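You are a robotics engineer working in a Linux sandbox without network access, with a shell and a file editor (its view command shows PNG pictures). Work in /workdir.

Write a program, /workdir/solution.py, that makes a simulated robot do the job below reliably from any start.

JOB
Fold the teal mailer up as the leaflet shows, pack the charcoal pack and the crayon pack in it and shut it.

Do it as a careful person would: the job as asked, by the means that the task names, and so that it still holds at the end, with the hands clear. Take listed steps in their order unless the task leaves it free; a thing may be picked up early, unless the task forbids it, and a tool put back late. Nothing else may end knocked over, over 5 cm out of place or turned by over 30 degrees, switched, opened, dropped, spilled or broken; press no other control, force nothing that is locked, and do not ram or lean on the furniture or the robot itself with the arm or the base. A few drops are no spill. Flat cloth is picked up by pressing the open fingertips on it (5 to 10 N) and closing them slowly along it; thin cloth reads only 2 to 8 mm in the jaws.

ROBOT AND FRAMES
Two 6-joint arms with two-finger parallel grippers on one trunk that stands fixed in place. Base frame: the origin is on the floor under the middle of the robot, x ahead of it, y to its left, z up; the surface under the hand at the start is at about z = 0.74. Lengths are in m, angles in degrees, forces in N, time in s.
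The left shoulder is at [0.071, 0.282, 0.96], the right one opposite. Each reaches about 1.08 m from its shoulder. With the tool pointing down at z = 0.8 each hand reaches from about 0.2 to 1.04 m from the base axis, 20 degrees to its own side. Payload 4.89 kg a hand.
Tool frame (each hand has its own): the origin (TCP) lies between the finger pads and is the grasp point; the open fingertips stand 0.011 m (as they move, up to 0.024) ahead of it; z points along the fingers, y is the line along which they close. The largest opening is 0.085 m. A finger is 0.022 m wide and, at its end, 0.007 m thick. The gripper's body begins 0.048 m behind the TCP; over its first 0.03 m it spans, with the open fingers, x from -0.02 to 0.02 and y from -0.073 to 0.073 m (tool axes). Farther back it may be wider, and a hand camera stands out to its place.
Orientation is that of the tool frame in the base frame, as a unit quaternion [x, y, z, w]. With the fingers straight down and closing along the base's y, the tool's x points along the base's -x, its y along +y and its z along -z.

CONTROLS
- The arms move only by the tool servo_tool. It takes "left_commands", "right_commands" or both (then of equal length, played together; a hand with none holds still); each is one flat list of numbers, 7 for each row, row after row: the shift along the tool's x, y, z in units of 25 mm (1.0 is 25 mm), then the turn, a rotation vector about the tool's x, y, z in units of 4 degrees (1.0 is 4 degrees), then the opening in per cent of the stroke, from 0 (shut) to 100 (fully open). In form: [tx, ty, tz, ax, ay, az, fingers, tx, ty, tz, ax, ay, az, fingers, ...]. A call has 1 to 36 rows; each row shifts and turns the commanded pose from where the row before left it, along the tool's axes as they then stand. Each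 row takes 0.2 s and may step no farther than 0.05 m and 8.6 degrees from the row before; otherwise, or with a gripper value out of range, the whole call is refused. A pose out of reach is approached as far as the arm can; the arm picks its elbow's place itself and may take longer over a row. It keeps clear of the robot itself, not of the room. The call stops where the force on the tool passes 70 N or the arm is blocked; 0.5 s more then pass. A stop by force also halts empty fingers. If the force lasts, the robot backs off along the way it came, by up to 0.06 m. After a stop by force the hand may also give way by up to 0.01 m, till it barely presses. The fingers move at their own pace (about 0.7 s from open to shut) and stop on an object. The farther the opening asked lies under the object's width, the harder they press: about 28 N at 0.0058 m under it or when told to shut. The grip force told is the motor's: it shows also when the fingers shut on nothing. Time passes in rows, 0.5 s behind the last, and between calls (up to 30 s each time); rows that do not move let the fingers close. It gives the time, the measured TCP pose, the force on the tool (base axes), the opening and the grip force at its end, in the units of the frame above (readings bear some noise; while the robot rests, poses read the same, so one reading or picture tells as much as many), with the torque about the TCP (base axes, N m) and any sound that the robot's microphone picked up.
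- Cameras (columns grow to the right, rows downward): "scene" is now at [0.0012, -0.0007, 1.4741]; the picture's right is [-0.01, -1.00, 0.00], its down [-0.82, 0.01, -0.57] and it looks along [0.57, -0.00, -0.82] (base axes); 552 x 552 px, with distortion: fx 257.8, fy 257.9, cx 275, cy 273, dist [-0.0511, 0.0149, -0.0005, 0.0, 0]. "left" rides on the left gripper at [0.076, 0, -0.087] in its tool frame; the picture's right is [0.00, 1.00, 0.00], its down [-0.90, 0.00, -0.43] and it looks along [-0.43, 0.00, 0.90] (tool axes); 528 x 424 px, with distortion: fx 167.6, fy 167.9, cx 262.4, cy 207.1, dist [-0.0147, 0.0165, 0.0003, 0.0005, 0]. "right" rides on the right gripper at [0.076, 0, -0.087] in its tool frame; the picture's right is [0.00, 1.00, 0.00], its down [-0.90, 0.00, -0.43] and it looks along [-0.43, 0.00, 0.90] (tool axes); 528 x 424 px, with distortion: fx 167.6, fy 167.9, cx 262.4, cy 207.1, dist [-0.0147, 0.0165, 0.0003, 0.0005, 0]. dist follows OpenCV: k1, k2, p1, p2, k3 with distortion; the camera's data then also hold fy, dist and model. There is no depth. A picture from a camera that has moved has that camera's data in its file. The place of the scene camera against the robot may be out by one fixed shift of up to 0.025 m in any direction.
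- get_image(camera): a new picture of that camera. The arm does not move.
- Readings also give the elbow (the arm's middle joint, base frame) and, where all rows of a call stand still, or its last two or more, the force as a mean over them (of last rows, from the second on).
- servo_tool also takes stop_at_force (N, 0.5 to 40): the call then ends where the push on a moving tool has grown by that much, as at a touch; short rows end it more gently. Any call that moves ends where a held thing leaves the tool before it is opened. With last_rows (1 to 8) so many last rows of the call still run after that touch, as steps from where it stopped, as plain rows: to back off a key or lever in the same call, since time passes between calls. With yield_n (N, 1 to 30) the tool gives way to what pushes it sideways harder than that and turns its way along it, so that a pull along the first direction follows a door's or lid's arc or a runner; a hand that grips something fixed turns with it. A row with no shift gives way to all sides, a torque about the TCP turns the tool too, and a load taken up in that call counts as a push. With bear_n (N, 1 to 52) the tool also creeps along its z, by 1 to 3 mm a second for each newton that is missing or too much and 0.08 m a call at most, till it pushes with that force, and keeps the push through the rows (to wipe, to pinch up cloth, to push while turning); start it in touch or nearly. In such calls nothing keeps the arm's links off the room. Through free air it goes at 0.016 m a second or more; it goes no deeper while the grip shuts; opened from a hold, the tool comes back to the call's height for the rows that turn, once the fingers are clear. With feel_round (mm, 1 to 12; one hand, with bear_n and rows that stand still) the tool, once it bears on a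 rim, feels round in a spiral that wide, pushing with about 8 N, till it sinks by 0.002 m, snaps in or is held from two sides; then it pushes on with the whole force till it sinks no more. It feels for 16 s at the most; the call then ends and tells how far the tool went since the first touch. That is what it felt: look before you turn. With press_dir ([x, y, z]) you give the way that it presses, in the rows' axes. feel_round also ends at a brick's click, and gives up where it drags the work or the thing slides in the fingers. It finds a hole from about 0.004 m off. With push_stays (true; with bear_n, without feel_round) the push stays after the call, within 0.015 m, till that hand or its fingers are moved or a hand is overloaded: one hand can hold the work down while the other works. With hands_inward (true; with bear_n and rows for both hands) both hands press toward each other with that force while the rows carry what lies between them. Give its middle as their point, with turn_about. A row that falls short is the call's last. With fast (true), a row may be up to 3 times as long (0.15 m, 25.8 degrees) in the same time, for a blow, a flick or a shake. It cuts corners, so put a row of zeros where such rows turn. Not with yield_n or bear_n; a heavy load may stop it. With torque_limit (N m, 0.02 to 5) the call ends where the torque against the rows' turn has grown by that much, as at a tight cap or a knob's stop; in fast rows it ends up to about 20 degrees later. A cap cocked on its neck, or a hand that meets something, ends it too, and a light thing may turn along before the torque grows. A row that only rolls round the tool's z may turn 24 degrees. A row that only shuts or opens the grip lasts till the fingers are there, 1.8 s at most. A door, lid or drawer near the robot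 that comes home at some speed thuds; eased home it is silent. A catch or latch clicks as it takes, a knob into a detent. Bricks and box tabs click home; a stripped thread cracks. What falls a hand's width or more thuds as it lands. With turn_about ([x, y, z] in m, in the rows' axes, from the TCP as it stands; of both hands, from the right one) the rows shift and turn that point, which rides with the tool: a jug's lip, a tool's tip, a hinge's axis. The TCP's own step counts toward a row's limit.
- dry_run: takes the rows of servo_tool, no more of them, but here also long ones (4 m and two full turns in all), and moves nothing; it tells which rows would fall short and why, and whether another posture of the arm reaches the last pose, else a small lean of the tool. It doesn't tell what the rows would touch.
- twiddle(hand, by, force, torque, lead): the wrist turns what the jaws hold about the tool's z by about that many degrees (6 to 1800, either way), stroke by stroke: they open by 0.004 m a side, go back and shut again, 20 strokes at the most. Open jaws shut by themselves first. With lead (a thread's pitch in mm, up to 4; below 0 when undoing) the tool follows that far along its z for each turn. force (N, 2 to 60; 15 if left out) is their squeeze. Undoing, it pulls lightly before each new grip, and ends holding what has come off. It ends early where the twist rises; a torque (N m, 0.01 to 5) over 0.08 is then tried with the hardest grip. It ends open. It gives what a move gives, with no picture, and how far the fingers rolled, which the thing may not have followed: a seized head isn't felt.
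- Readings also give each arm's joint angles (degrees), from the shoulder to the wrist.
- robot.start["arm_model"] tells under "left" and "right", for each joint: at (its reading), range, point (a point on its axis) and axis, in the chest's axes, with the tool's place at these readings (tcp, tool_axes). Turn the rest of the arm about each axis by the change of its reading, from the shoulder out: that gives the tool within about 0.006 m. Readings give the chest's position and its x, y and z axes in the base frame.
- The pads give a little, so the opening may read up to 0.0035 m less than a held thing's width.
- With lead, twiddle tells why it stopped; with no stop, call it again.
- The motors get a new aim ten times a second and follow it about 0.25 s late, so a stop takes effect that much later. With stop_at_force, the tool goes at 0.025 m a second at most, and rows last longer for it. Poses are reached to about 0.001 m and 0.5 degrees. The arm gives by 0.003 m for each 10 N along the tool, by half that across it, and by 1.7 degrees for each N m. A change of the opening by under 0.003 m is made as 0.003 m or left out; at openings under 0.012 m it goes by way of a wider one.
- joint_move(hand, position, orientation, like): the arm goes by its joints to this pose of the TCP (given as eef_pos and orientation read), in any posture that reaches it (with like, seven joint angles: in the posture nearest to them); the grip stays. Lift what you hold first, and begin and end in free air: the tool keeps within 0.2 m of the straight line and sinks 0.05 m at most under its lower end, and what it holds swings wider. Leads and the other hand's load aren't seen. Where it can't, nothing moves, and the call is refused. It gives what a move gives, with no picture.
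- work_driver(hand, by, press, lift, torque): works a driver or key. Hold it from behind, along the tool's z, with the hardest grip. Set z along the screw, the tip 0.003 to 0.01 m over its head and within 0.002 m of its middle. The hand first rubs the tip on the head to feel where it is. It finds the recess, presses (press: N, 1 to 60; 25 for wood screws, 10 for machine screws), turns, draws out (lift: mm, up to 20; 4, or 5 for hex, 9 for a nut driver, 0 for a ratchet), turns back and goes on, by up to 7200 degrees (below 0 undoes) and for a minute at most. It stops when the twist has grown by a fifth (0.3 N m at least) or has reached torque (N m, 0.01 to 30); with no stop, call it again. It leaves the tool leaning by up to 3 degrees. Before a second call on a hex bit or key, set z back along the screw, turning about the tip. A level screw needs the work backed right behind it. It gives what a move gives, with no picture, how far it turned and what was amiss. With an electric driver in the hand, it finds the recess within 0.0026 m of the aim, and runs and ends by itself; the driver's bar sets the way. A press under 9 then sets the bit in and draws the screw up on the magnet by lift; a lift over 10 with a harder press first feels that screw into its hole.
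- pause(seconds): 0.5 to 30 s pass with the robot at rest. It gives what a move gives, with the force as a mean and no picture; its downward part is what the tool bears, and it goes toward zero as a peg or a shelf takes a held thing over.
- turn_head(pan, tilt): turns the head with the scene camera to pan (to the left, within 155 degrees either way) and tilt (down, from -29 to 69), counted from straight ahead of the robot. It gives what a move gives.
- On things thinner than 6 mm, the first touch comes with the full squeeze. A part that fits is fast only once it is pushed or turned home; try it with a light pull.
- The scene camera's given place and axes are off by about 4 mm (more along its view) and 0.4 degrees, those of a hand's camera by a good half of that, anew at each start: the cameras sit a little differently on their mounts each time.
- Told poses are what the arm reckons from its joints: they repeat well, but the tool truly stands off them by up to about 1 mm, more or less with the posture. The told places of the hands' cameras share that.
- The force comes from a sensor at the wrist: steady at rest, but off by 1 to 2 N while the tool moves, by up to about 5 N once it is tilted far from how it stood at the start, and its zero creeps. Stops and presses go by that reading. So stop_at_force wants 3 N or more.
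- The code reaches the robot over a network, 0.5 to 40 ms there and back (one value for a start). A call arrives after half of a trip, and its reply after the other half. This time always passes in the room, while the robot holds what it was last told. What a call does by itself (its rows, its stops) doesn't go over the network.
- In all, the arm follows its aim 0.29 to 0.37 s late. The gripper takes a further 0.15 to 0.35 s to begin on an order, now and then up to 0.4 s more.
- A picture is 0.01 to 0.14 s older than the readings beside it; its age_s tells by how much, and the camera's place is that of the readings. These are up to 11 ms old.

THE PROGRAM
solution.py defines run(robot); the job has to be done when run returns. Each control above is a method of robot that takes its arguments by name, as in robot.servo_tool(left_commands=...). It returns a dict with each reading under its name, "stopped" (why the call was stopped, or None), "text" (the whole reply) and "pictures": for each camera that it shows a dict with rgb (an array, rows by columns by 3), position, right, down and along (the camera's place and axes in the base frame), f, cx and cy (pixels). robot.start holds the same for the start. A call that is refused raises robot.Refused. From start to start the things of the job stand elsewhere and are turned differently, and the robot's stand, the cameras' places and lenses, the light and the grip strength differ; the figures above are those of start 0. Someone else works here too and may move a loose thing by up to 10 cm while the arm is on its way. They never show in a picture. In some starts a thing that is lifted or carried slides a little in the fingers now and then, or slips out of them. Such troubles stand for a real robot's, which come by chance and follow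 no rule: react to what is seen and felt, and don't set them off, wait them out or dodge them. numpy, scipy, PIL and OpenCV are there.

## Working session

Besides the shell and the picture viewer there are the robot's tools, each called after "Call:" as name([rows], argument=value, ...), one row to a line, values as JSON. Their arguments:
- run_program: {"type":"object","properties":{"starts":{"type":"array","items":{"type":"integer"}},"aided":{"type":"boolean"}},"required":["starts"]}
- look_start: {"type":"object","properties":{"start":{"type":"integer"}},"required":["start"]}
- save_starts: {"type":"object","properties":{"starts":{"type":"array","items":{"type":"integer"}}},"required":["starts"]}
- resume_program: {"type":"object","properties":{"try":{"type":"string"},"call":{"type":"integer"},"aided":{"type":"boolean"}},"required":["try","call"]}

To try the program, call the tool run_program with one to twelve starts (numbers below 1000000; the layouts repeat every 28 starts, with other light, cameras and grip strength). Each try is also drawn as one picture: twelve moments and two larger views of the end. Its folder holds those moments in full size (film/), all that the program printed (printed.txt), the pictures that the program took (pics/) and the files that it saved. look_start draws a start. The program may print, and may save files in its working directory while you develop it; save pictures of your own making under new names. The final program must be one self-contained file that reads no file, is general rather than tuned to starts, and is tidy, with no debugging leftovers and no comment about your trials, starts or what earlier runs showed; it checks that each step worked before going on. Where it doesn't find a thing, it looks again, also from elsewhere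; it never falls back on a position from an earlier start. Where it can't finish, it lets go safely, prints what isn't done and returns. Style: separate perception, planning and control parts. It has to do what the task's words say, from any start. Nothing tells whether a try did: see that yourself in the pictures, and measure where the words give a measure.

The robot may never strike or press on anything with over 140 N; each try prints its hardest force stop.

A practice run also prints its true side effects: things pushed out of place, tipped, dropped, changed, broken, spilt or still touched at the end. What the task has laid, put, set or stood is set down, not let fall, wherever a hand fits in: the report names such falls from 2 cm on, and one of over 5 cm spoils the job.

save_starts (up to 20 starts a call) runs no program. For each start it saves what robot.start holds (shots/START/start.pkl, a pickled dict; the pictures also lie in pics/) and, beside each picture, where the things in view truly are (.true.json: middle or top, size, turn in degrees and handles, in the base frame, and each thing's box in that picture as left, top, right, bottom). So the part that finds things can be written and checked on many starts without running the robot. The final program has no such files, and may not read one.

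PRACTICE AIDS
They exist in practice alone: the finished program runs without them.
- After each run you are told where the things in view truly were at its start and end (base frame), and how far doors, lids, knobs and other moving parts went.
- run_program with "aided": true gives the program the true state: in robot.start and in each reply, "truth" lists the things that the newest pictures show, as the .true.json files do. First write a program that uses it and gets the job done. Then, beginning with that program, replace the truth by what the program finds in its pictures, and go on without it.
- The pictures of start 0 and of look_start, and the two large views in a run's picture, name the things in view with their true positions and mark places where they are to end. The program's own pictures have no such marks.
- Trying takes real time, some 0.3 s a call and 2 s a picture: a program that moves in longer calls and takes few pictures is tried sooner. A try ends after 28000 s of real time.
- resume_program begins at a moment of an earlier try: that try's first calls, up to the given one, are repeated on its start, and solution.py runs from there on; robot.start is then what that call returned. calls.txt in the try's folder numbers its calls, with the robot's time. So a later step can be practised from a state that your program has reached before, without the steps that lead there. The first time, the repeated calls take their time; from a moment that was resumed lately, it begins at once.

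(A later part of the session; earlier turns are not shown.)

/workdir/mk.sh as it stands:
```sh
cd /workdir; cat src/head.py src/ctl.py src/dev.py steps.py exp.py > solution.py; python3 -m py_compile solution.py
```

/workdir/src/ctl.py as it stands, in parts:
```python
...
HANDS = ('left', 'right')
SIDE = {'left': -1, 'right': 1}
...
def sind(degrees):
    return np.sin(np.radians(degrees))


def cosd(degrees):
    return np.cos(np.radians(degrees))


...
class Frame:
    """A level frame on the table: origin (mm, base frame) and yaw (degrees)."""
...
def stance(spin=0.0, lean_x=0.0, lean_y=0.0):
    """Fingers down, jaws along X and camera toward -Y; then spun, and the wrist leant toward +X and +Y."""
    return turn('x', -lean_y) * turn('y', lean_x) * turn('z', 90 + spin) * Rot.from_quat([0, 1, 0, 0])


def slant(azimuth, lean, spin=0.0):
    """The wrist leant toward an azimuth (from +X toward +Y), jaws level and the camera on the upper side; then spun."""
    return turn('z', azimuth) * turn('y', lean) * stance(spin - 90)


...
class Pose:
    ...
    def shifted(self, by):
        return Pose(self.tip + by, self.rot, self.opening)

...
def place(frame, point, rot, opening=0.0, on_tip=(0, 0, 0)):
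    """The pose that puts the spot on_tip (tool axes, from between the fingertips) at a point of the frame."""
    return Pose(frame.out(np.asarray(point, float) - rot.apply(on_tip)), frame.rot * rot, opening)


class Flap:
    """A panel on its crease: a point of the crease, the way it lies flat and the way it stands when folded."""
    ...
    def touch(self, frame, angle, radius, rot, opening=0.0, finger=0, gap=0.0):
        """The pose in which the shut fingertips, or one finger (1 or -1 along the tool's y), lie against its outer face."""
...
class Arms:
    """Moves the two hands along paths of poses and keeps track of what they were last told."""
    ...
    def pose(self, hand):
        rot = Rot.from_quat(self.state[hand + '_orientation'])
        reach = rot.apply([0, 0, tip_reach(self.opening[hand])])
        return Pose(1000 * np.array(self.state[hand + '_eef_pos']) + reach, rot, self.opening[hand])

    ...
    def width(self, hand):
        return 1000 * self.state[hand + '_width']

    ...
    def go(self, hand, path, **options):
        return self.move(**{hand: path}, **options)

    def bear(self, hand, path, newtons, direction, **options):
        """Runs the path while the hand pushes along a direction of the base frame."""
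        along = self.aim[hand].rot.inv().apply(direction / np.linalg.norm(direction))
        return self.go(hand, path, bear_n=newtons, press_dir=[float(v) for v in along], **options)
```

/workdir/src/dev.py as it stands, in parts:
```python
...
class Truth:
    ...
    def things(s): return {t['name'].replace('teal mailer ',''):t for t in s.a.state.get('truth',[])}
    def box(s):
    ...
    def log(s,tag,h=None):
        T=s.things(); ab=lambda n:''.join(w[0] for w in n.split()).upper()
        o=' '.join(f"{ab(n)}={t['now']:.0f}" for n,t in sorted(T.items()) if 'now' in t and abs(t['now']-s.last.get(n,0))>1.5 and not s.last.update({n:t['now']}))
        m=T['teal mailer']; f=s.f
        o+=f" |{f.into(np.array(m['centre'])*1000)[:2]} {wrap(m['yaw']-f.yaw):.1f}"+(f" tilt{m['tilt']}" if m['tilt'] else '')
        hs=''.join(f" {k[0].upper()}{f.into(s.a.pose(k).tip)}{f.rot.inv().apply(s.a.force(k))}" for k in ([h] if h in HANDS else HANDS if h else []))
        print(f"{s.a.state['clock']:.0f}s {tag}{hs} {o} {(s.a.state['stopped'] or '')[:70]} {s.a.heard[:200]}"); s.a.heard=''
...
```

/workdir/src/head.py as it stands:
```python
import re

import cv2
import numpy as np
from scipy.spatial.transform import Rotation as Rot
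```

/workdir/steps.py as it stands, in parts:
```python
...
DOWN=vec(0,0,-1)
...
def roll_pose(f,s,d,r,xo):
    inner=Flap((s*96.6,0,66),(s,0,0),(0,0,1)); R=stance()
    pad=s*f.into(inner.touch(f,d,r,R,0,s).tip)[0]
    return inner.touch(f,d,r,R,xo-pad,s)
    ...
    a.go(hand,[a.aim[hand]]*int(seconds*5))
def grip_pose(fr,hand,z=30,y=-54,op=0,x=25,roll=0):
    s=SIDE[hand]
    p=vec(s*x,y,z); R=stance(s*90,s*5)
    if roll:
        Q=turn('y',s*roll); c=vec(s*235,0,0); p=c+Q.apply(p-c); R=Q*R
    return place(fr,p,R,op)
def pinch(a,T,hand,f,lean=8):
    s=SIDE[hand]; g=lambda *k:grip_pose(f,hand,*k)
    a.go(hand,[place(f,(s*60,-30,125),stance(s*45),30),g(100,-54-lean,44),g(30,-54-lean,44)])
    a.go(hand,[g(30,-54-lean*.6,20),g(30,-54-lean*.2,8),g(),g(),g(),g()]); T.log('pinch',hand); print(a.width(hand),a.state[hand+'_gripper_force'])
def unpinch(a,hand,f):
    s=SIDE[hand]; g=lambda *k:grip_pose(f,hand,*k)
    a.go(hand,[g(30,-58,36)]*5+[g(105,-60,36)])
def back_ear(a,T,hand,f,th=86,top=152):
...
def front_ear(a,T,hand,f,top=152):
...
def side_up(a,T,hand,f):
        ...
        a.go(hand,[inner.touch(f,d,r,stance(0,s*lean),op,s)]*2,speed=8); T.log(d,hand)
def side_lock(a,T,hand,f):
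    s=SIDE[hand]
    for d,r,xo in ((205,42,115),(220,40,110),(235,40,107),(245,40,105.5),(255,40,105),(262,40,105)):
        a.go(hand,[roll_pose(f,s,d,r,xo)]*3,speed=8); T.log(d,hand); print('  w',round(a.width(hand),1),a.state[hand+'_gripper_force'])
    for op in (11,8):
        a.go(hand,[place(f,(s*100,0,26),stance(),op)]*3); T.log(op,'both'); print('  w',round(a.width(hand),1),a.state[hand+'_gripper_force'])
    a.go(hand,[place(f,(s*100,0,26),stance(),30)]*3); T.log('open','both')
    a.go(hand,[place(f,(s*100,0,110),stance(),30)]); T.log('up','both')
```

Call:
resume_program(try="031_start0", call=67, aided=true)

```text
start 0: the program ran to its end; ended at 172 s after 12 calls; force stops 0; side effects: home box front is still touched; picture: runs/034_start0/film.png
truly, at the start (base frame, m): teal mailer middle [0.58, -0.016, 0.741], turned -84.0 degrees; charcoal pack middle [0.652, 0.329, 0.748], turned 64.0 degrees; teal mailer inside top [0.584, -0.016, 0.743], turned -84.0 degrees; crayon pack middle [0.484, -0.329, 0.748], turned 147.0 degrees; teal mailer right inner wall middle [0.602, -0.219, 0.741], turned to 0.0 degrees (shut 90.0, open 0.0); teal mailer right wall top middle [0.598, -0.185, 0.741], turned to 0.0 degrees (shut 90.0, open 0.0); teal mailer right front ear middle [0.51, -0.148, 0.741], turned to -0.0 degrees (shut 90.0, open 0.0); teal mailer right outer wall middle [0.595, -0.15, 0.741], turned to -0.0 degrees (shut 90.0, open 0.0); teal mailer left inner wall middle [0.559, 0.187, 0.741], turned to 0.0 degrees (shut 90.0, open 0.0); teal mailer left lid wing middle [0.737, 0.116, 0.741], turned to 0.0 degrees (shut 90.0, open 0.0); teal mailer left back ear middle [0.651, 0.116, 0.741], turned to 0.0 degrees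 (shut 90.0, open 0.0); teal mailer left wall top middle [0.563, 0.153, 0.741], turned to 0.0 degrees (shut 90.0, open 0.0); teal mailer right back ear middle [0.677, -0.13, 0.741], turned to 0.0 degrees (shut 90.0, open 0.0); teal mailer left outer wall middle [0.566, 0.118, 0.741], turned to -0.0 degrees (shut 90.0, open 0.0); teal mailer front wall middle [0.496, -0.025, 0.741], turned to 0.0 degrees (shut 90.0, open 0.0); teal mailer right lid wing middle [0.761, -0.113, 0.741], turned to 0.0 degrees (shut 90.0, open 0.0)
truly, at the end (base frame, m): teal mailer middle [0.541, 0.0, 0.742], turned -90.0 degrees; charcoal pack middle [0.652, 0.329, 0.748], turned 64.0 degrees; teal mailer inside top [0.545, 0.0, 0.743], turned -90.0 degrees; crayon pack middle [0.484, -0.329, 0.748], turned 147.0 degrees; teal mailer front wall middle [0.487, 0.0, 0.773], turned to 89.5 degrees (shut 90.0, open 0.0); teal mailer right wall top middle [0.541, -0.1, 0.806], turned to 69.7 degrees (shut 90.0, open 0.0); teal mailer right inner wall middle [0.541, -0.096, 0.776], turned to 109.2 degrees (shut 90.0, open 0.0); teal mailer right outer wall middle [0.541, -0.103, 0.773], turned to 89.9 degrees (shut 90.0, open 0.0); teal mailer right lid wing middle [0.611, -0.115, 0.856], turned to 0.0 degrees (shut 90.0, open 0.0); teal mailer right front ear middle [0.511, -0.1, 0.772], turned to 89.5 degrees (shut 90.0, open 0.0); teal mailer right back ear middle [0.576, -0.1, 0.775], turned to 89.5 degrees (shut 90.0, open 0.0); teal mailer left front ear middle [0.486, 0.124, 0.772], turned to -0.7 degrees (shut 90.0, open 0.0); teal mailer back wall middle [0.599, 0.001, 0.773], turned to 82.0 degrees (shut 90.0, open 0.0); teal mailer lid middle [0.611, 0.001, 0.856], turned to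 0.6 degrees (shut 90.0, open 0.0); teal mailer left outer wall middle [0.541, 0.135, 0.742], turned to 0.7 degrees (shut 90.0, open 0.0); teal mailer left back ear middle [0.605, 0.124, 0.77], turned to -14.8 degrees (shut 90.0, open 0.0)
truly, parts that move: teal mailer right inner wall turns from 90 (shut) to 0 (open) degrees: 0 at the start, 0 to 113.2 on the way, 109.2 at the end; teal mailer right wall top turns from 90 (shut) to 0 (open) degrees: 0 at the start, 0 to 78.4 on the way, 69.7 at the end; teal mailer right front ear turns from 90 (shut) to 0 (open) degrees: -0 at the start, -0 to 90 on the way, 89.5 at the end; teal mailer right outer wall turns from 90 (shut) to 0 (open) degrees: -0 at the start, -0 to 90.4 on the way, 89.9 at the end; teal mailer left inner wall turns from 90 (shut) to 0 (open) degrees: 0 at the start, 0 to 0 on the way, 0 at the end; teal mailer left lid wing turns from 90 (shut) to 0 (open) degrees: 0 at the start, 0 to 0 on the way, 0 at the end; teal mailer left back ear turns from 90 (shut) to 0 (open) degrees: 0 at the start, -15.6 to 0 on the way, -14.8 at the end; teal mailer left wall top turns from 90 (shut) to 0 (open) degrees: 0 at the start, 0 to 1.4 on the way, 1.2 at the end
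155s 0 L[-23.8 -53.5  29.8][ 3.7 -0.  -0.2] R[99.  -0.1 27.6][-5.  -0.3  2.4] BW=81 FW=90 LBE=-15 RBE=90 RFE=90 RIW=106 ROW=90 RWT=70 |[0. 0.] 0.0  
159s lean L[-24.  -53.   30.1][ 0.6  0.3 -0.6] R[99.9 19.2 26. ][-0.8 -1.5  2.2] RIW=113 RWT=66 |[0. 1.] 0.0  
160s 20 R[99.3 20.  19.8][-0.5 -0.6  2.3]  |[0. 1.] 0.0  
10.8 0.2 set() []
161s 17 R[99.1 20.  16.9][-0.5 -0.6  2.1]  |[0. 1.] 0.0  
10.8 1.3 set() []
163s 15 R[98.9 20.  15.2][-0.3 -0.4  2.5]  |[0. 1.] 0.0  
10.8 1.0 set() []
164s 13 R[98.9 19.9 13. ][-0.  -0.7  2.2]  |[0. 1.] 0.0  
11.2 0.0 set() []
165s 11 R[99.8 20.  11.1][ 0.3 -0.5  1.8]  |[0. 1.] 0.0  
10.8 0.4 set() []
167s 9 R[99.7 19.9 10.4][ 0.5 -1.6  5.3]  |[0. 1.] 0.0  
10.8 0.4 set() []
168s 7 R[99.5 19.8 10. ][ 0.8 -1.2  8.7] RIW=110 RWT=69 |[0. 1.] 0.0  
10.8 0.8 set() []
170s squeeze R[99.7 19.7  9.9][ 1.3 -1.   8.8]  |[0. 1.] 0.0  
9.2 7.2 set()
171s open L[-24.1 -53.1  29.8][-0.3  0.3 -1.5] R[99.7 20.1 11. ][ 0.8 -1.8  6. ]  |[0. 1.] 0.0  
172s up L[-24.1 -53.2  30.2][-1.1 -0.1 -0.2] R[100.   -0.3  94.9][ 0.6 -0.8  1.9]  |[0. 1.] 0.0  
{'front wall': 89.5, 'right wall top': 69.7, 'right inner wall': 109.2, 'right outer wall': 89.9, 'right lid wing': 0.0, 'right front ear': 89.5, 'right back ear': 89.5, 'left front ear': -0.7, 'back wall': 82.0, 'lid': 0.6, 'left outer wall': 0.7, 'left back ear': -14.8}
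```

```bash
cd /workdir && cat > exp.py <<'E'
def run(robot):
    a=Arms(robot); T=Truth(a); f=T.box(); a.opening={'left':0,'right':11}; a.aim={h:a.pose(h) for h in HANDS}
    f=Frame([540,0,740],-90); T.f=f; s=1; hand='right'
    T.log('0','both'); keys=set(a.state); R=stance(0,0,-38)
    a.go(hand,[place(f,(s*100,24,26),R,11)]*3); T.log('lean','both')
    for z in (18,15,12,9,6,3,0):
        a.go(hand,[place(f,(s*100,24,z),R,11)]*3,speed=3); T.log(z,hand); print(a.state[hand+'_ft_torque'],set(a.state)-keys, [l for l in a.state['text'].split('\n') if re.search('click|sound|micro|hear',l)])
    a.go(hand,[place(f,(s*100,24,0),R,5)]*3,speed=3); T.log('squeeze',hand); print(round(a.width(hand),1),a.state[hand+'_gripper_force'],set(a.state)-keys)
    a.go(hand,[place(f,(s*100,24,0),R,13)]*3,speed=3); T.log('ease',hand)
    a.go(hand,[place(f,(s*100,24,20),R,30)]*3); T.log('open','both')
    a.go(hand,[place(f,(s*100,0,95),R,30)]); T.log('up','both')
    print({n:t['now'] for n,t in T.things().items() if 'now' in t})
    a.go(hand,[place(f,(s*60,0,115),stance(0,0,-20),30),place(f,(s*60,0,105),stance(-45,0,-10),30),place(f,(s*80,0,95),stance(-90,15),85)]); robot.get_image(camera='right')
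E
sh mk.sh
```

```text
(no output)
```

Call:
resume_program(try="031_start0", call=67, aided=true)

```text
start 0: the program ran to its end; ended at 179 s after 15 calls; force stops 0; side effects: home box front is still touched; home box right dust is still touched; picture: runs/035_start0/film.png
truly, at the start (base frame, m): teal mailer middle [0.58, -0.016, 0.741], turned -84.0 degrees; charcoal pack middle [0.652, 0.329, 0.748], turned 64.0 degrees; teal mailer inside top [0.584, -0.016, 0.743], turned -84.0 degrees; crayon pack middle [0.484, -0.329, 0.748], turned 147.0 degrees; teal mailer right inner wall middle [0.602, -0.219, 0.741], turned to 0.0 degrees (shut 90.0, open 0.0); teal mailer right wall top middle [0.598, -0.185, 0.741], turned to 0.0 degrees (shut 90.0, open 0.0); teal mailer right front ear middle [0.51, -0.148, 0.741], turned to -0.0 degrees (shut 90.0, open 0.0); teal mailer right outer wall middle [0.595, -0.15, 0.741], turned to -0.0 degrees (shut 90.0, open 0.0); teal mailer left inner wall middle [0.559, 0.187, 0.741], turned to 0.0 degrees (shut 90.0, open 0.0); teal mailer left lid wing middle [0.737, 0.116, 0.741], turned to 0.0 degrees (shut 90.0, open 0.0); teal mailer left back ear middle [0.651, 0.116, 0.741], turned to 0.0 degrees (shut 90.0, open 0.0); teal mailer left wall top middle [0.563, 0.153, 0.741], turned to 0.0 degrees (shut 90.0, open 0.0); teal mailer right back ear middle [0.677, -0.13, 0.741], turned to 0.0 degrees (shut 90.0, open 0.0); teal mailer left outer wall middle [0.566, 0.118, 0.741], turned to -0.0 degrees (shut 90.0, open 0.0); teal mailer front wall middle [0.496, -0.025, 0.741], turned to 0.0 degrees (shut 90.0, open 0.0); teal mailer right lid wing middle [0.761, -0.113, 0.741], turned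 to 0.0 degrees (shut 90.0, open 0.0)
truly, at the end (base frame, m): teal mailer middle [0.541, 0.001, 0.742], turned -90.0 degrees; charcoal pack middle [0.652, 0.329, 0.748], turned 64.0 degrees; teal mailer inside top [0.545, 0.001, 0.744], turned -90.0 degrees; crayon pack middle [0.484, -0.329, 0.748], turned 147.0 degrees; teal mailer front wall middle [0.487, 0.0, 0.774], turned to 89.5 degrees (shut 90.0, open 0.0); teal mailer right wall top middle [0.542, -0.1, 0.804], turned to 91.8 degrees (shut 90.0, open 0.0); teal mailer right inner wall middle [0.542, -0.096, 0.773], turned to 87.5 degrees (shut 90.0, open 0.0); teal mailer right outer wall middle [0.542, -0.103, 0.773], turned to 89.5 degrees (shut 90.0, open 0.0); teal mailer right lid wing middle [0.611, -0.115, 0.856], turned to -1.9 degrees (shut 90.0, open 0.0); teal mailer right front ear middle [0.511, -0.1, 0.772], turned to 89.5 degrees (shut 90.0, open 0.0); teal mailer right back ear middle [0.574, -0.099, 0.773], turned to 89.4 degrees (shut 90.0, open 0.0); teal mailer left front ear middle [0.486, 0.124, 0.774], turned to -0.7 degrees (shut 90.0, open 0.0); teal mailer lid middle [0.61, 0.0, 0.857], turned to -6.0 degrees (shut 90.0, open 0.0); teal mailer back wall middle [0.598, 0.001, 0.774], turned to 85.5 degrees (shut 90.0, open 0.0); teal mailer left outer wall middle [0.541, 0.136, 0.744], turned to 0.6 degrees (shut 90.0, open 0.0); teal mailer tuck flap middle [0.624, -0.001, 0.936], turned to 1.1 degrees (shut 90.0, open 0.0)
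truly, parts that move: teal mailer right inner wall turns from 90 (shut) to 0 (open) degrees: 0 at the start, 0 to 113.1 on the way, 87.5 at the end; teal mailer right wall top turns from 90 (shut) to 0 (open) degrees: 0 at the start, 0 to 93.4 on the way, 91.8 at the end; teal mailer right front ear turns from 90 (shut) to 0 (open) degrees: -0 at the start, -0 to 89.6 on the way, 89.5 at the end; teal mailer right outer wall turns from 90 (shut) to 0 (open) degrees: -0 at the start, -0 to 90.1 on the way, 89.5 at the end; teal mailer left inner wall turns from 90 (shut) to 0 (open) degrees: 0 at the start, 0 to 1.1 on the way, 1.1 at the end; teal mailer left lid wing turns from 90 (shut) to 0 (open) degrees: 0 at the start, 0 to 0.1 on the way, 0.1 at the end; teal mailer left back ear turns from 90 (shut) to 0 (open) degrees: 0 at the start, -14.8 to 0 on the way, -14.8 at the end; teal mailer left wall top turns from 90 (shut) to 0 (open) degrees: 0 at the start, 0 to 0 on the way, 0 at the end
155s 0 L[-23.8 -53.5  29.8][ 3.7 -0.  -0.2] R[99.  -0.1 27.6][-5.  -0.3  2.4] BW=81 FW=90 LBE=-15 RFE=90 RIW=106 ROW=90 RWT=70 |[0. 0.] 0.0  
159s lean L[-23.9 -53.   30.1][0.8 0.4 0. ] R[100.   24.2  25.9][-0.5 -1.8  1.6] RIW=113 RWT=66 |[0. 1.] 0.0  
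160s 18 R[100.   24.   18.4][ 0.2 -1.4  2.5]  |[0. 1.] 0.0  
[0.14, 0.11, 0.12] set() []
162s 15 R[100.1  23.9  17.3][ 0.9 -1.8  7.5]  |[0. 1.] 0.0  
[0.18, 0.26, 0.15] set() []
163s 12 R[99.6 23.8 16.7][ 1.2 -4.3 13.3] RIW=109 RWT=70 |[0. 1.] 0.0  
[0.22, 0.4, 0.18] set() []
164s 9 R[99.6 23.6 15.7][-1.  -4.  17.9] RIW=105 RWT=75 |[0. 1.] 0.0  
[0.13, 0.62, 0.08] set() []
166s 6 R[99.5 23.4 15. ][-0.4 -4.  24.6] BW=83 RIW=99 RWT=80 |[0. 1.] 0.0  heard: click, click
[0.19, 0.85, 0.12] {'heard'} ['heard: click, click']
167s 3 R[99.5 23.3 14.1][ 0.1 -3.9 29.6] RIW=95 RWT=85 |[0. 1.] 0.0  
[0.14, 1.04, 0.07] set() []
168s 0 R[99.5 23.1 13.6][-0.2 -3.9 35.5] RIW=92 RWT=89 |[0. 1.] 0.0  
[0.11, 1.28, 0.09] set() []
170s squeeze R[99.6 23.4 13.5][-1.  -3.  34.8] BW=87 RIW=90 RWT=91 |[0. 1.] 0.0  
9.7 16.6 set()
173s ease R[99.3 23.7 13.3][-0.  -3.1 35. ] RIW=87 RWT=93 |[0. 1.] 0.0  
174s open L[-24.  -53.1  30. ][-0.4 -0.3 -0.2] R[100.2  24.7  20.2][ 1.3 -1.2  1.8]  |[0. 1.] 0.0  
175s up L[-24.  -53.3  30.1][-0.9 -0.8 -0.3] R[100.    0.8  94.4][ 1.1 -0.9  1.6]  |[0. 1.] 0.0  
{'front wall': 89.7, 'right wall top': 92.3, 'right outer wall': 89.6, 'right inner wall': 87.0, 'right front ear': 89.5, 'left front ear': -0.7, 'back wall': 87.9, 'lid': 0.6, 'left outer wall': 0.6, 'tuck flap': 1.1, 'left back ear': -14.8, 'left lid wing': 0.1}
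```

```bash
cd /workdir
python3 - <<'E'
s=open('/workdir/steps.py').read()
i=s.index('def side_lock')
s=s[:i]+'''def side_lock(a,T,hand,f):
    s=SIDE[hand]
    a.go(hand,[roll_pose(f,s,d,r,xo) for d,r,xo in ((205,42,115),(220,40,110),(235,40,107),(245,40,105.5),(255,40,105),(262,40,105)) for k in range(2)],speed=8); T.log(262,hand)
    R=stance(0,0,-38)
    a.go(hand,[place(f,(s*100,0,26),stance(),11)]*3+[place(f,(s*100,24,24),R,11)]); T.log('lean','both')
    a.go(hand,[place(f,(s*100,24,1),R,11)]*4,speed=3); T.log('press',hand)
    a.go(hand,[place(f,(s*100,24,20),R,11),place(f,(s*100,24,20),R,30)]+[place(f,(s*100,24,20),R,30)]*2+[place(f,(s*100,-10,95),R,30)]); T.log('up','both')
'''
open('/workdir/steps.py','w').write(s)
E
cat > exp.py <<'E'
def run(robot):
    a=Arms(robot); T=Truth(a); f=T.box(); a.opening={'left':0,'right':30}; a.aim={h:a.pose(h) for h in HANDS}
    f=Frame([540,0,740],-90); T.f=f
    unpinch(a,'left',f)
    a.go('left',[place(f,(-200,-30,130),stance(-45,-10))]); T.log('off')
    f=T.box(); pinch(a,T,'right',f,lean=2)
    a.bear('right',[a.aim['right']]*4,12,DOWN,push_stays=True); T.log('bear','right')
    a.go('left',[place(f,(-200,0,130),stance(0,-10)),place(f,(-200,40,120),slant(180,30,-45))])
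    back_ear(a,T,'left',f)
    front_ear(a,T,'left',f)
    side_up(a,T,'left',f)
    side_lock(a,T,'left',f)
    print({n:t['now'] for n,t in T.things().items() if 'now' in t})
E
sh mk.sh; tail -4 runs/035_start0/calls.txt; python3 -c "
exec(open('src/head.py').read()+open('src/ctl.py').read())
for n,r in (('s0',stance()),('sl0',slant(0,0)),('sl180',slant(180,0)),('sl180-45',slant(180,0,-45)),('sl180+45',slant(180,0,45)),('sl0+45',slant(0,0,45)),('s90',stance(90)),('s-90',stance(-90))): print(n,r.apply([1,0,0]).round(2))"
```

```text
79 173.9 s servo_tool
80 175.0 s servo_tool
81 178.9 s servo_tool
82 178.9 s get_image
s0 [-0. -1.  0.]
sl0 [-1.  0.  0.]
sl180 [ 1. -0.  0.]
sl180-45 [ 0.71 -0.71  0.  ]
sl180+45 [0.71 0.71 0.  ]
sl0+45 [-0.71 -0.71  0.  ]
s90 [ 1. -0.  0.]
s-90 [-1.  0.  0.]
```

Call:
resume_program(try="035_start0", call=80, aided=true)

```text
start 0: the program ran to its end; ended at 255 s after 33 calls; force stops 0; side effects: home box front is still touched; picture: runs/036_start0/film.png
truly, at the start (base frame, m): teal mailer middle [0.58, -0.016, 0.741], turned -84.0 degrees; charcoal pack middle [0.652, 0.329, 0.748], turned 64.0 degrees; teal mailer inside top [0.584, -0.016, 0.743], turned -84.0 degrees; crayon pack middle [0.484, -0.329, 0.748], turned 147.0 degrees; teal mailer right inner wall middle [0.602, -0.219, 0.741], turned to 0.0 degrees (shut 90.0, open 0.0); teal mailer right wall top middle [0.598, -0.185, 0.741], turned to 0.0 degrees (shut 90.0, open 0.0); teal mailer right front ear middle [0.51, -0.148, 0.741], turned to -0.0 degrees (shut 90.0, open 0.0); teal mailer right outer wall middle [0.595, -0.15, 0.741], turned to -0.0 degrees (shut 90.0, open 0.0); teal mailer left inner wall middle [0.559, 0.187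, 0.741], turned to 0.0 degrees (shut 90.0, open 0.0); teal mailer left lid wing middle [0.737, 0.116, 0.741], turned to 0.0 degrees (shut 90.0, open 0.0); teal mailer left back ear middle [0.651, 0.116, 0.741], turned to 0.0 degrees (shut 90.0, open 0.0); teal mailer left wall top middle [0.563, 0.153, 0.741], turned to 0.0 degrees (shut 90.0, open 0.0); teal mailer right back ear middle [0.677, -0.13, 0.741], turned to 0.0 degrees (shut 90.0, open 0.0); teal mailer left outer wall middle [0.566, 0.118, 0.741], turned to -0.0 degrees (shut 90.0, open 0.0); teal mailer front wall middle [0.496, -0.025, 0.741], turned to 0.0 degrees (shut 90.0, open 0.0); teal mailer right lid wing middle [0.761, -0.113, 0.741], turned to 0.0 degrees (shut 90.0, open 0.0)
truly, at the end (base frame, m): teal mailer middle [0.542, 0.001, 0.742], turned -91.0 degrees; charcoal pack middle [0.652, 0.329, 0.748], turned 64.0 degrees; teal mailer inside top [0.546, 0.001, 0.743], turned -91.0 degrees; crayon pack middle [0.484, -0.329, 0.748], turned 147.0 degrees; teal mailer front wall middle [0.487, 0.002, 0.773], turned to 89.4 degrees (shut 90.0, open 0.0); teal mailer right front ear middle [0.51, -0.098, 0.772], turned to 89.5 degrees (shut 90.0, open 0.0); teal mailer left front ear middle [0.512, 0.102, 0.772], turned to 89.5 degrees (shut 90.0, open 0.0); teal mailer left inner wall middle [0.543, 0.097, 0.776], turned to 107.6 degrees (shut 90.0, open 0.0); teal mailer left outer wall middle [0.543, 0.105, 0.773], turned to 89.8 degrees (shut 90.0, open 0.0); teal mailer left lid wing middle [0.599, 0.116, 0.857], turned to 0.0 degrees (shut 90.0, open 0.0); teal mailer right inner wall middle [0.541, -0.095, 0.774], turned to 87.3 degrees (shut 90.0, open 0.0); teal mailer right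 wall top middle [0.541, -0.099, 0.805], turned to 92.0 degrees (shut 90.0, open 0.0); teal mailer right outer wall middle [0.541, -0.102, 0.773], turned to 89.6 degrees (shut 90.0, open 0.0); teal mailer left back ear middle [0.573, 0.101, 0.772], turned to 89.5 degrees (shut 90.0, open 0.0); teal mailer back wall middle [0.596, 0.001, 0.773], turned to 89.0 degrees (shut 90.0, open 0.0); teal mailer lid middle [0.598, 0.001, 0.857], turned to 0.4 degrees (shut 90.0, open 0.0)
truly, parts that move: teal mailer right inner wall turns from 90 (shut) to 0 (open) degrees: 0 at the start, 0 to 113.1 on the way, 87.3 at the end; teal mailer right wall top turns from 90 (shut) to 0 (open) degrees: 0 at the start, 0 to 93.4 on the way, 92 at the end; teal mailer right front ear turns from 90 (shut) to 0 (open) degrees: -0 at the start, -0 to 89.6 on the way, 89.5 at the end; teal mailer right outer wall turns from 90 (shut) to 0 (open) degrees: -0 at the start, -0 to 90.1 on the way, 89.6 at the end; teal mailer left inner wall turns from 90 (shut) to 0 (open) degrees: 0 at the start, 0 to 107.6 on the way, 107.6 at the end; teal mailer left lid wing turns from 90 (shut) to 0 (open) degrees: 0 at the start, 0 to 0.1 on the way, 0 at the end; teal mailer left back ear turns from 90 (shut) to 0 (open) degrees: 0 at the start, -14.8 to 150.3 on the way, 89.5 at the end; teal mailer left wall top turns from 90 (shut) to 0 (open) degrees: 0 at the start, 0 to 0 on the way, 0 at the end
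] 0.0  
2.9 22.2
187s bear R[ 25.2 -54.8  30.5][ 2.  -2.4 12.9]  |[-0.2 -1. ] 0.0  
193s at L[-120.9   87.6   14. ][-2.3 -0.2  1.4]  |[-0.2 -1. ] 0.0  
196s 45 L[-133.5   38.5   17.7][-2.2  1.4  0.6] LBE=40 |[-0.2 -1. ] 0.0  
199s 120 L[-91.3  19.4  19.5][-2.7 -1.1  0.3] LBE=119 |[-0.2 -1. ] 0.0  
204s 152 L[-74.6  27.8  18.8][-1.4 -1.5  0.5] LBE=150 |[-0.2 -1. ] 0.0  
206s rel L[-167.5   26.    38.6][-1.6 -0.3  0. ] LBE=86 |[-0.2 -1. ] 0.0  
210s at L[-121.9  -82.5   25.4][-1.2 -0.3  0.7]  |[-0.2 -1. ] 0.0  
212s 45 L[-130.3  -45.1   25.1][-1.3 -3.2  0. ] LFE=38 |[-0.2  1. ] -1.0  
214s 120 L[-94.7 -18.5  25.5][-3.1  0.   0.4] LFE=117 |[0.8 1. ] -1.0  
219s 152 L[-77.6 -24.7  25.6][-2.3  0.2  0.1] LFE=150 |[-0.2  1. ] 0.0  
222s rel L[-165.9  -30.9   85.2][-0.8 -0.1 -0.2] LFE=86 |[-0.2  1. ] 0.0  
224s lifted L[-262.1  -10.3   12.7][-1.8  0.1  0.3] R[ 29.7 -55.3  49.9][-0.6 -0.2  0.1]  |[ 0.8 -2. ] 0.0 tilt6  
left inner wall [-201.2   -4.    46. ]
right inner wall [99.8 -1.  47. ]
226s under L[-216.4  -10.4    8.4][-2.   0.   0.6]  |[ 0.8 -2. ] 0.0 tilt6  
227s down L[-218.7   -9.9   18. ][-2.6 -0.1 -0.1] R[ 25.1 -53.7  30. ][-0.1  0.1  1. ] LIW=6 LOW=13 |[-0.2  0. ] 0.0  
229s 45 L[-191.6  -10.5   77.7][-2.3 -0.6 -0.5] LOW=41 |[-0.2  0. ] 0.0  
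231s 75 L[-141.8   -9.7  111.8][-1.7 -0.2 -0.8] LBE=88 LFE=88 LOW=71 |[-0.2  0. ] 0.0  
232s 90 L[-111.7   -9.9  118. ][-1.7 -0.4  0.4] LOW=86 |[-0.2  0. ] 0.0  
234s 100 L[-95.4   0.1 118.2][-2.9 -1.   0.1] LBE=90 LFE=90 LOW=90 |[-0.2  0. ] 0.0  
235s 115 L[-82.1  -0.1 115.3][-3.2 -0.3 -0.4] LIW=13 |[-0.2  0. ] 0.0  
236s 130 L[-80.7   0.1 106.1][-1.6 -0.4  2.7]  |[-0.2  0. ] 0.0  
238s 150 L[-82.2   0.2  91.8][-0.5  0.1  3. ]  |[-0.2  0. ] 0.0  
239s 170 L[-87.8   0.2  77.8][ 0.3 -0.2  1.8] LIW=11 |[-0.2  0. ] 0.0  
241s 190 L[-91.2   0.3  61.7][ 0.1 -0.8  1.2] LOW=87 |[-0.2  0. ] 0.0  
245s 262 L[-95.9   0.5  30. ][ 3.8 -2.3  7.9] LIW=66 LOW=89 |[-0.2  0. ] 0.0  
249s lean L[-99.3  23.5  24.7][ 1.4 -1.6  1.5] R[ 24.3 -51.2  30.1][-1.5  0.9 -0.4] LIW=108 |[-0.2  3. ] -1.0  
252s press L[-99.1  22.9  16.1][ 0.6 -4.2 37.5]  |[-0.2  3. ] -1.0  
255s up L[-99.9 -11.   94.6][ 0.5 -0.2 -1.3] R[ 24.4 -51.6  30.2][-0.4 -0.4  0.5]  |[-0.2  3. ] -1.0  
{'front wall': 89.4, 'right front ear': 89.5, 'left front ear': 89.5, 'left inner wall': 107.6, 'left outer wall': 89.8, 'left lid wing': 0.0, 'right inner wall': 87.3, 'right wall top': 92.0, 'right outer wall': 89.6, 'left back ear': 89.5, 'back wall': 89.0, 'lid': 0.4}
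```

```bash
cd /workdir && cat > exp.py <<'E'
def run(robot):
    a=Arms(robot); T=Truth(a); f=T.box(); a.opening={'left':11,'right':0}; a.aim={h:a.pose(h) for h in HANDS}
    f=Frame([541.5,0.5,740],-90); T.f=f; s=-1; hand='left'; R=stance(0,0,-38)
    def lg(t): T.log(t,hand); print('   ',a.state[hand+'_ft_torque'],round(a.width(hand),1),a.state[hand+'_gripper_force'],{n[5:]:t['now'] for n,t in T.things().items() if 'now' in t and 'left' in n and 'wall' in n})
    lg('0')
    for z in (18,12,6,0):
        a.go(hand,[place(f,(s*100,24,z),R,11)]*3,speed=3); lg(z)
    a.go(hand,[place(f,(s*100,24,20),R,11)]*2); lg('up')
    a.go(hand,[place(f,(s*100,24,20),R,8)]*3); lg('8')
    for z in (12,6,0):
        a.go(hand,[place(f,(s*100,24,z),R,8)]*3,speed=3); lg(z)
    a.go(hand,[place(f,(s*100,24,20),R,8),place(f,(s*100,24,20),R,30)]+[place(f,(s*100,24,20),R,30)]*2+[place(f,(s*100,-10,95),R,30)]); lg('up')
E
sh mk.sh; tail -4 runs/036_start0/calls.txt
```

```text
110 248.2 s servo_tool
111 249.0 s servo_tool
112 251.9 s servo_tool
113 254.6 s servo_tool
```

Call:
resume_program(try="036_start0", call=111, aided=true)

```text
start 0: the program ran to its end; ended at 265 s after 10 calls; force stops 0; side effects: home box front is still touched; picture: runs/037_start0/film.png
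truly, at the start (base frame, m): teal mailer middle [0.58, -0.016, 0.741], turned -84.0 degrees; charcoal pack middle [0.652, 0.329, 0.748], turned 64.0 degrees; teal mailer inside top [0.584, -0.016, 0.743], turned -84.0 degrees; crayon pack middle [0.484, -0.329, 0.748], turned 147.0 degrees; teal mailer right inner wall middle [0.602, -0.219, 0.741], turned to 0.0 degrees (shut 90.0, open 0.0); teal mailer right wall top middle [0.598, -0.185, 0.741], turned to 0.0 degrees (shut 90.0, open 0.0); teal mailer right front ear middle [0.51, -0.148, 0.741], turned to -0.0 degrees (shut 90.0, open 0.0); teal mailer right outer wall middle [0.595, -0.15, 0.741], turned to -0.0 degrees (shut 90.0, open 0.0); teal mailer left inner wall middle [0.559, 0.187, 0.741], turned to 0.0 degrees (shut 90.0, open 0.0); teal mailer left lid wing middle [0.737, 0.116, 0.741], turned to 0.0 degrees (shut 90.0, open 0.0); teal mailer left back ear middle [0.651, 0.116, 0.741], turned to 0.0 degrees (shut 90.0, open 0.0); teal mailer left wall top middle [0.563, 0.153, 0.741], turned to 0.0 degrees (shut 90.0, open 0.0); teal mailer right back ear middle [0.677, -0.13, 0.741], turned to 0.0 degrees (shut 90.0, open 0.0); teal mailer left outer wall middle [0.566, 0.118, 0.741], turned to -0.0 degrees (shut 90.0, open 0.0); teal mailer front wall middle [0.496, -0.025, 0.741], turned to 0.0 degrees (shut 90.0, open 0.0); teal mailer right lid wing middle [0.761, -0.113, 0.741], turned to 0.0 degrees (shut 90.0, open 0.0)
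truly, at the end (base frame, m): teal mailer middle [0.542, 0.001, 0.742], turned -91.0 degrees; charcoal pack middle [0.652, 0.329, 0.748], turned 64.0 degrees; teal mailer inside top [0.546, 0.001, 0.743], turned -91.0 degrees; crayon pack middle [0.484, -0.329, 0.748], turned 147.0 degrees; teal mailer front wall middle [0.487, 0.002, 0.773], turned to 89.4 degrees (shut 90.0, open 0.0); teal mailer left wall top middle [0.543, 0.102, 0.805], turned to 90.9 degrees (shut 90.0, open 0.0); teal mailer right front ear middle [0.51, -0.098, 0.772], turned to 89.5 degrees (shut 90.0, open 0.0); teal mailer left front ear middle [0.512, 0.102, 0.772], turned to 89.5 degrees (shut 90.0, open 0.0); teal mailer left lid wing middle [0.598, 0.116, 0.857], turned to 0.0 degrees (shut 90.0, open 0.0); teal mailer left inner wall middle [0.543, 0.098, 0.774], turned to 88.5 degrees (shut 90.0, open 0.0); teal mailer left outer wall middle [0.543, 0.105, 0.773], turned to 89.6 degrees (shut 90.0, open 0.0); teal mailer right inner wall middle [0.541, -0.095, 0.774], turned to 87.4 degrees (shut 90.0, open 0.0); teal mailer right wall top middle [0.541, -0.099, 0.805], turned to 92.0 degrees (shut 90.0, open 0.0); teal mailer right outer wall middle [0.541, -0.102, 0.773], turned to 89.6 degrees (shut 90.0, open 0.0); teal mailer left back ear middle [0.573, 0.101, 0.772], turned to 89.5 degrees (shut 90.0, open 0.0); teal mailer back wall middle [0.596, 0.001, 0.773], turned to 89.2 degrees (shut 90.0, open 0.0)
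truly, parts that move: teal mailer right inner wall turns from 90 (shut) to 0 (open) degrees: 0 at the start, 0 to 87.4 on the way, 87.4 at the end; teal mailer right wall top turns from 90 (shut) to 0 (open) degrees: 0 at the start, 0 to 92.3 on the way, 92 at the end; teal mailer right front ear turns from 90 (shut) to 0 (open) degrees: -0 at the start, -0 to 89.5 on the way, 89.5 at the end; teal mailer right outer wall turns from 90 (shut) to 0 (open) degrees: -0 at the start, -0 to 89.6 on the way, 89.6 at the end; teal mailer left inner wall turns from 90 (shut) to 0 (open) degrees: 0 at the start, 0 to 110.2 on the way, 88.5 at the end; teal mailer left lid wing turns from 90 (shut) to 0 (open) degrees: 0 at the start, 0 to 0.1 on the way, 0 at the end; teal mailer left back ear turns from 90 (shut) to 0 (open) degrees: 0 at the start, -14.8 to 150.3 on the way, 89.5 at the end; teal mailer left wall top turns from 90 (shut) to 0 (open) degrees: 0 at the start, 0 to 90.9 on the way, 90.9 at the end
249s 0 L[-99.7  21.1  24.5][ 1.4 -1.6  1.5] BW=89 FW=90 LBE=90 LFE=90 LIW=108 LOW=90 RFE=90 RIW=87 ROW=90 RWT=92 |[-0.5  0.5] -1.0  
    [0.06, -0.07, 0.05] 11.7 2.7 {'inner wall': 107.6, 'outer wall': 89.8}
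251s 18 L[-99.8  23.7  19.1][ 2.2 -1.7  2.8]  |[-0.5  0.5] -1.0  
    [-0.07, -0.04, -0.02] 12.1 3.2 {'inner wall': 107.7, 'outer wall': 89.8}
252s 12 L[-99.8  23.7  17.2][ 1.4 -4.2 11.3]  |[-0.5  0.5] -1.0  
    [-0.07, 0.06, 0.0] 12.1 2.1 {'inner wall': 107.8, 'outer wall': 89.8}
254s 6 L[-99.6  23.4  16.3][ 0.6 -4.7 25.2]  |[-0.5  0.5] -1.0  
    [-0.05, 0.56, 0.0] 12.1 2.9 {'inner wall': 107.6, 'outer wall': 89.8}
255s 0 L[-99.7  23.1  15.5][ 0.4 -4.3 39.8]  |[-0.5  0.5] -1.0  
    [0.0, 1.1, 0.02] 12.1 3.3 {'inner wall': 107.5, 'outer wall': 89.8}
256s up L[-99.8  23.9  18.9][ 1.9 -2.7 -2.2]  |[-1.5  1.5] -1.0  
    [-0.02, -0.09, -0.01] 11.7 2.4 {'inner wall': 108.0, 'outer wall': 89.8}
258s 8 L[-100.1   24.3   19.2][ 0.1 -3.2 -1.1] LIW=110 |[-0.5  1.5] -1.0  
    [0.07, -0.11, -0.17] 9.7 10.1 {'inner wall': 110.2, 'outer wall': 90.0}
260s 12 L[-100.3   24.3   17.2][-0.7 -2.  10.5] LIW=104 |[-0.5  0.5] -1.0  
    [0.1, 0.13, -0.09] 9.9 10.6 {'inner wall': 103.7, 'outer wall': 89.8}
261s 6 L[-100.2   24.2   16. ][-1.2 -2.9 23.5] LIW=98 |[-0.5  0.5] -1.0  heard: click, click
    [0.18, 0.24, -0.04] 9.9 11.1 {'inner wall': 98.3, 'outer wall': 89.9}
263s 0 L[-100.    24.4   14.9][-2.4 -5.4 36.1] LIW=89 |[-0.5  0.5] -1.0  
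    [0.22, 0.59, -0.06] 9.9 10.6 {'inner wall': 88.7, 'outer wall': 89.9}
265s up L[-100.4   -9.2   94.5][ 0.2 -0.2 -1.2]  |[-0.5  0.5] -1.0  
    [0.02, -0.09, 0.0] 29.9 0.0 {'inner wall': 88.5, 'outer wall': 89.6}
```

```bash
cd /workdir
python3 - <<'E'
import json,glob
t=json.load(open('shots/0/pics/000_scene.true.json')) if glob.glob('shots/0/pics/000_scene.true.json') else None
print(glob.glob('shots/0/pics/*'))
for x in (t if isinstance(t,list) else t.get('things',t)):
    if any(k in x['name'] for k in ('inside','pack','goal')) or x['name']=='teal mailer': print(x)
E
```

```text
['shots/0/pics/000_scene.png', 'shots/0/pics/000_left.json', 'shots/0/pics/000_left.png', 'shots/0/pics/000_scene.json', 'shots/0/pics/000_scene.true.json', 'shots/0/pics/000_right.true.json', 'shots/0/pics/000_right.png', 'shots/0/pics/000_left.true.json', 'shots/0/pics/000_right.json']
{'name': 'teal mailer', 'centre': [0.58, -0.016, 0.741], 'size': [0.206, 0.108, 0.003], 'yaw': -84.0, 'tilt': 0, 'foot_top_z': [0.74, 0.743], 'box': [244, 246, 304, 274]}
{'name': 'charcoal pack', 'centre': [0.652, 0.329, 0.748], 'size': [0.13, 0.045, 0.017], 'yaw': 64.0, 'tilt': 0, 'foot_top_z': [0.74, 0.757], 'box': [165, 232, 201, 254]}
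{'name': 'teal mailer inside', 'top': [0.584, -0.016, 0.743], 'size': [0.162, 0.081], 'yaw': -84.0}
{'name': 'crayon pack', 'centre': [0.484, -0.329, 0.748], 'size': [0.09, 0.052, 0.017], 'yaw': 147.0, 'tilt': 0, 'foot_top_z': [0.74, 0.757], 'box': [351, 266, 377, 294]}
```

```bash
cd /workdir && python3 - <<'E'
import pickle,cv2,numpy as np
P=pickle.load(open('runs/004_start0/pics.pkl','rb'))
print(len(P),type(P[0]))
ims=[p['rgb'] if isinstance(p,dict) else p for p in P]
o=np.vstack([np.hstack([cv2.resize(ims[min(r*5+c,len(ims)-1)],None,fx=.4,fy=.4) for c in range(5)]) for r in range(3)])
cv2.imwrite('v/a.png',o[...,::-1])
E
```

```text
14 <class 'dict'>
```

View /workdir/v/a.png

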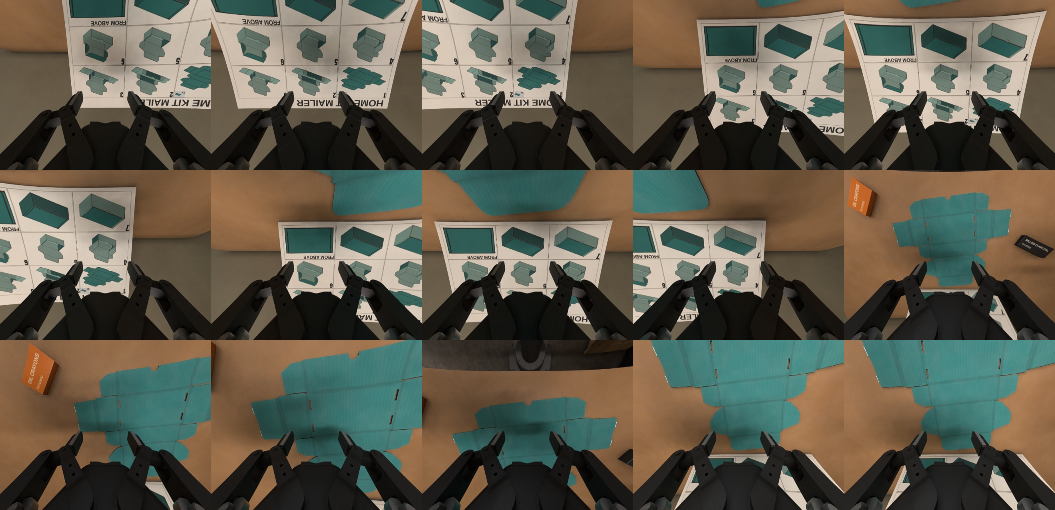

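```bash
cd /workdir
python3 - <<'E'
s=open('/workdir/steps.py').read()
s=s.replace("def grip_pose(fr,hand,z=30,y=-54,op=0,x=25,roll=0):","def grip_pose(fr,hand,z=30,y=-54,op=0,x=25,roll=0,lean=5):").replace("R=stance(s*90,s*5)","R=stance(s*90,s*lean)")
s=s.replace("def pinch(a,T,hand,f,lean=8):\n    s=SIDE[hand]; g=lambda *k:grip_pose(f,hand,*k)","def pinch(a,T,hand,f,lean=8,out=5):\n    s=SIDE[hand]; g=lambda *k:grip_pose(f,hand,*k,lean=out)")
s=s.replace("[place(f,(s*100,0,26),stance(),11)]*3+[place(f,(s*100,24,24),R,11)]","[place(f,(s*100,24,24),R,15.5)]+[place(f,(s*100,24,22),R,8)]*3").replace("(s*100,24,1),R,11)","(s*100,24,0),R,8)").replace("place(f,(s*100,24,20),R,11),","place(f,(s*100,24,18),R,8),")
s+='''def wing(a,T,hand,f,top=168):
    s=SIDE[hand]
    w=Flap((s*92,56,116),(s,0,0),(0,-1,0))
    t=lambda d,**k:w.touch(f,d,38,stance(0,s*20,np.interp(d,[30,130],[5,-17])),**k)
    p=t(-10,gap=8); out=f.rot.apply([s,0,0])
    a.go(hand,[place(f,(s*190,0,125),stance(0,s*20)),p.shifted(out*60),p]); T.log('at',hand)
    a.go(hand,[t(d) for d in (0,15,30,45)],speed=10); T.log('45',hand)
    a.go(hand,[t(d) for d in (60,75,90,105,120)],speed=10); T.log('120',hand)
    a.go(hand,[t(d) for d in (135,150,top)+(top,)*18],speed=10); T.log(top,hand)
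    a.go(hand,[t(d) for d in (145,120,95,75)]+[t(75).shifted(out*50)],speed=20); T.log('rel',hand)
def tuck_pose(f,hand,phi,theta,op=0,r=20):
    s=SIDE[hand]; psi=theta-phi
    return place(f,(s*32,55+104.6*sind(phi)-r*sind(psi),64.5+104.6*cosd(phi)+r*cosd(psi)),stance(s*90,0,-psi),op)
def tuck(a,T,hand,f):
    s=SIDE[hand]; t=lambda *k:tuck_pose(f,hand,*k)
    a.go(hand,[place(f,(s*170,20,240),stance(s*45),50),t(0,0,50,75),t(0,0,50)]); T.log('astride',hand)
    a.go(hand,[t(0,0,20),t(0,0,8)]+[t(0,0)]*4); T.log('clamp',hand); print(a.width(hand))
    for p,q in ((15,15),(35,35),(55,55),(55,90),(55,120)):
        a.go(hand,[t(p,q)],speed=8); T.log((p,q),hand)
    a.go(hand,[t(55,135)]*18,speed=8); T.log(135,hand)
    a.go(hand,[t(45,110),t(30,80)]+[t(30,80,30)]*4+[t(30,80,30,85)],speed=15); T.log('rel',hand)
'''
open('/workdir/steps.py','w').write(s)
E
cat > exp.py <<'E'
def run(robot):
    a=Arms(robot); T=Truth(a); f=T.box(); a.opening={'left':30,'right':0}; a.aim={h:a.pose(h) for h in HANDS}
    T.log('0')
    a.bear('right',[a.aim['right']]*4,12,DOWN,push_stays=True)
    a.go('left',place(f,(-150,-20,125),stance(0,-10,-10)))
    wing(a,T,'left',f)
    unpinch(a,'right',f)
    a.go('right',[place(f,(190,-30,130),stance(45,10))]); T.log('off')
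    f=T.box(); a.go('left',place(f,(-130,-50,125),stance(-20,-10))); pinch(a,T,'left',f,lean=1,out=15)
    a.bear('left',[a.aim['left']]*4,12,DOWN,push_stays=True); T.log('bear','left')
    wing(a,T,'right',f)
    tuck(a,T,'right',f)
    print({n:t['now'] for n,t in T.things().items() if 'now' in t})
E
sh mk.sh; tail -1 runs/037_start0/calls.txt
```

```text
121 265.1 s servo_tool
```

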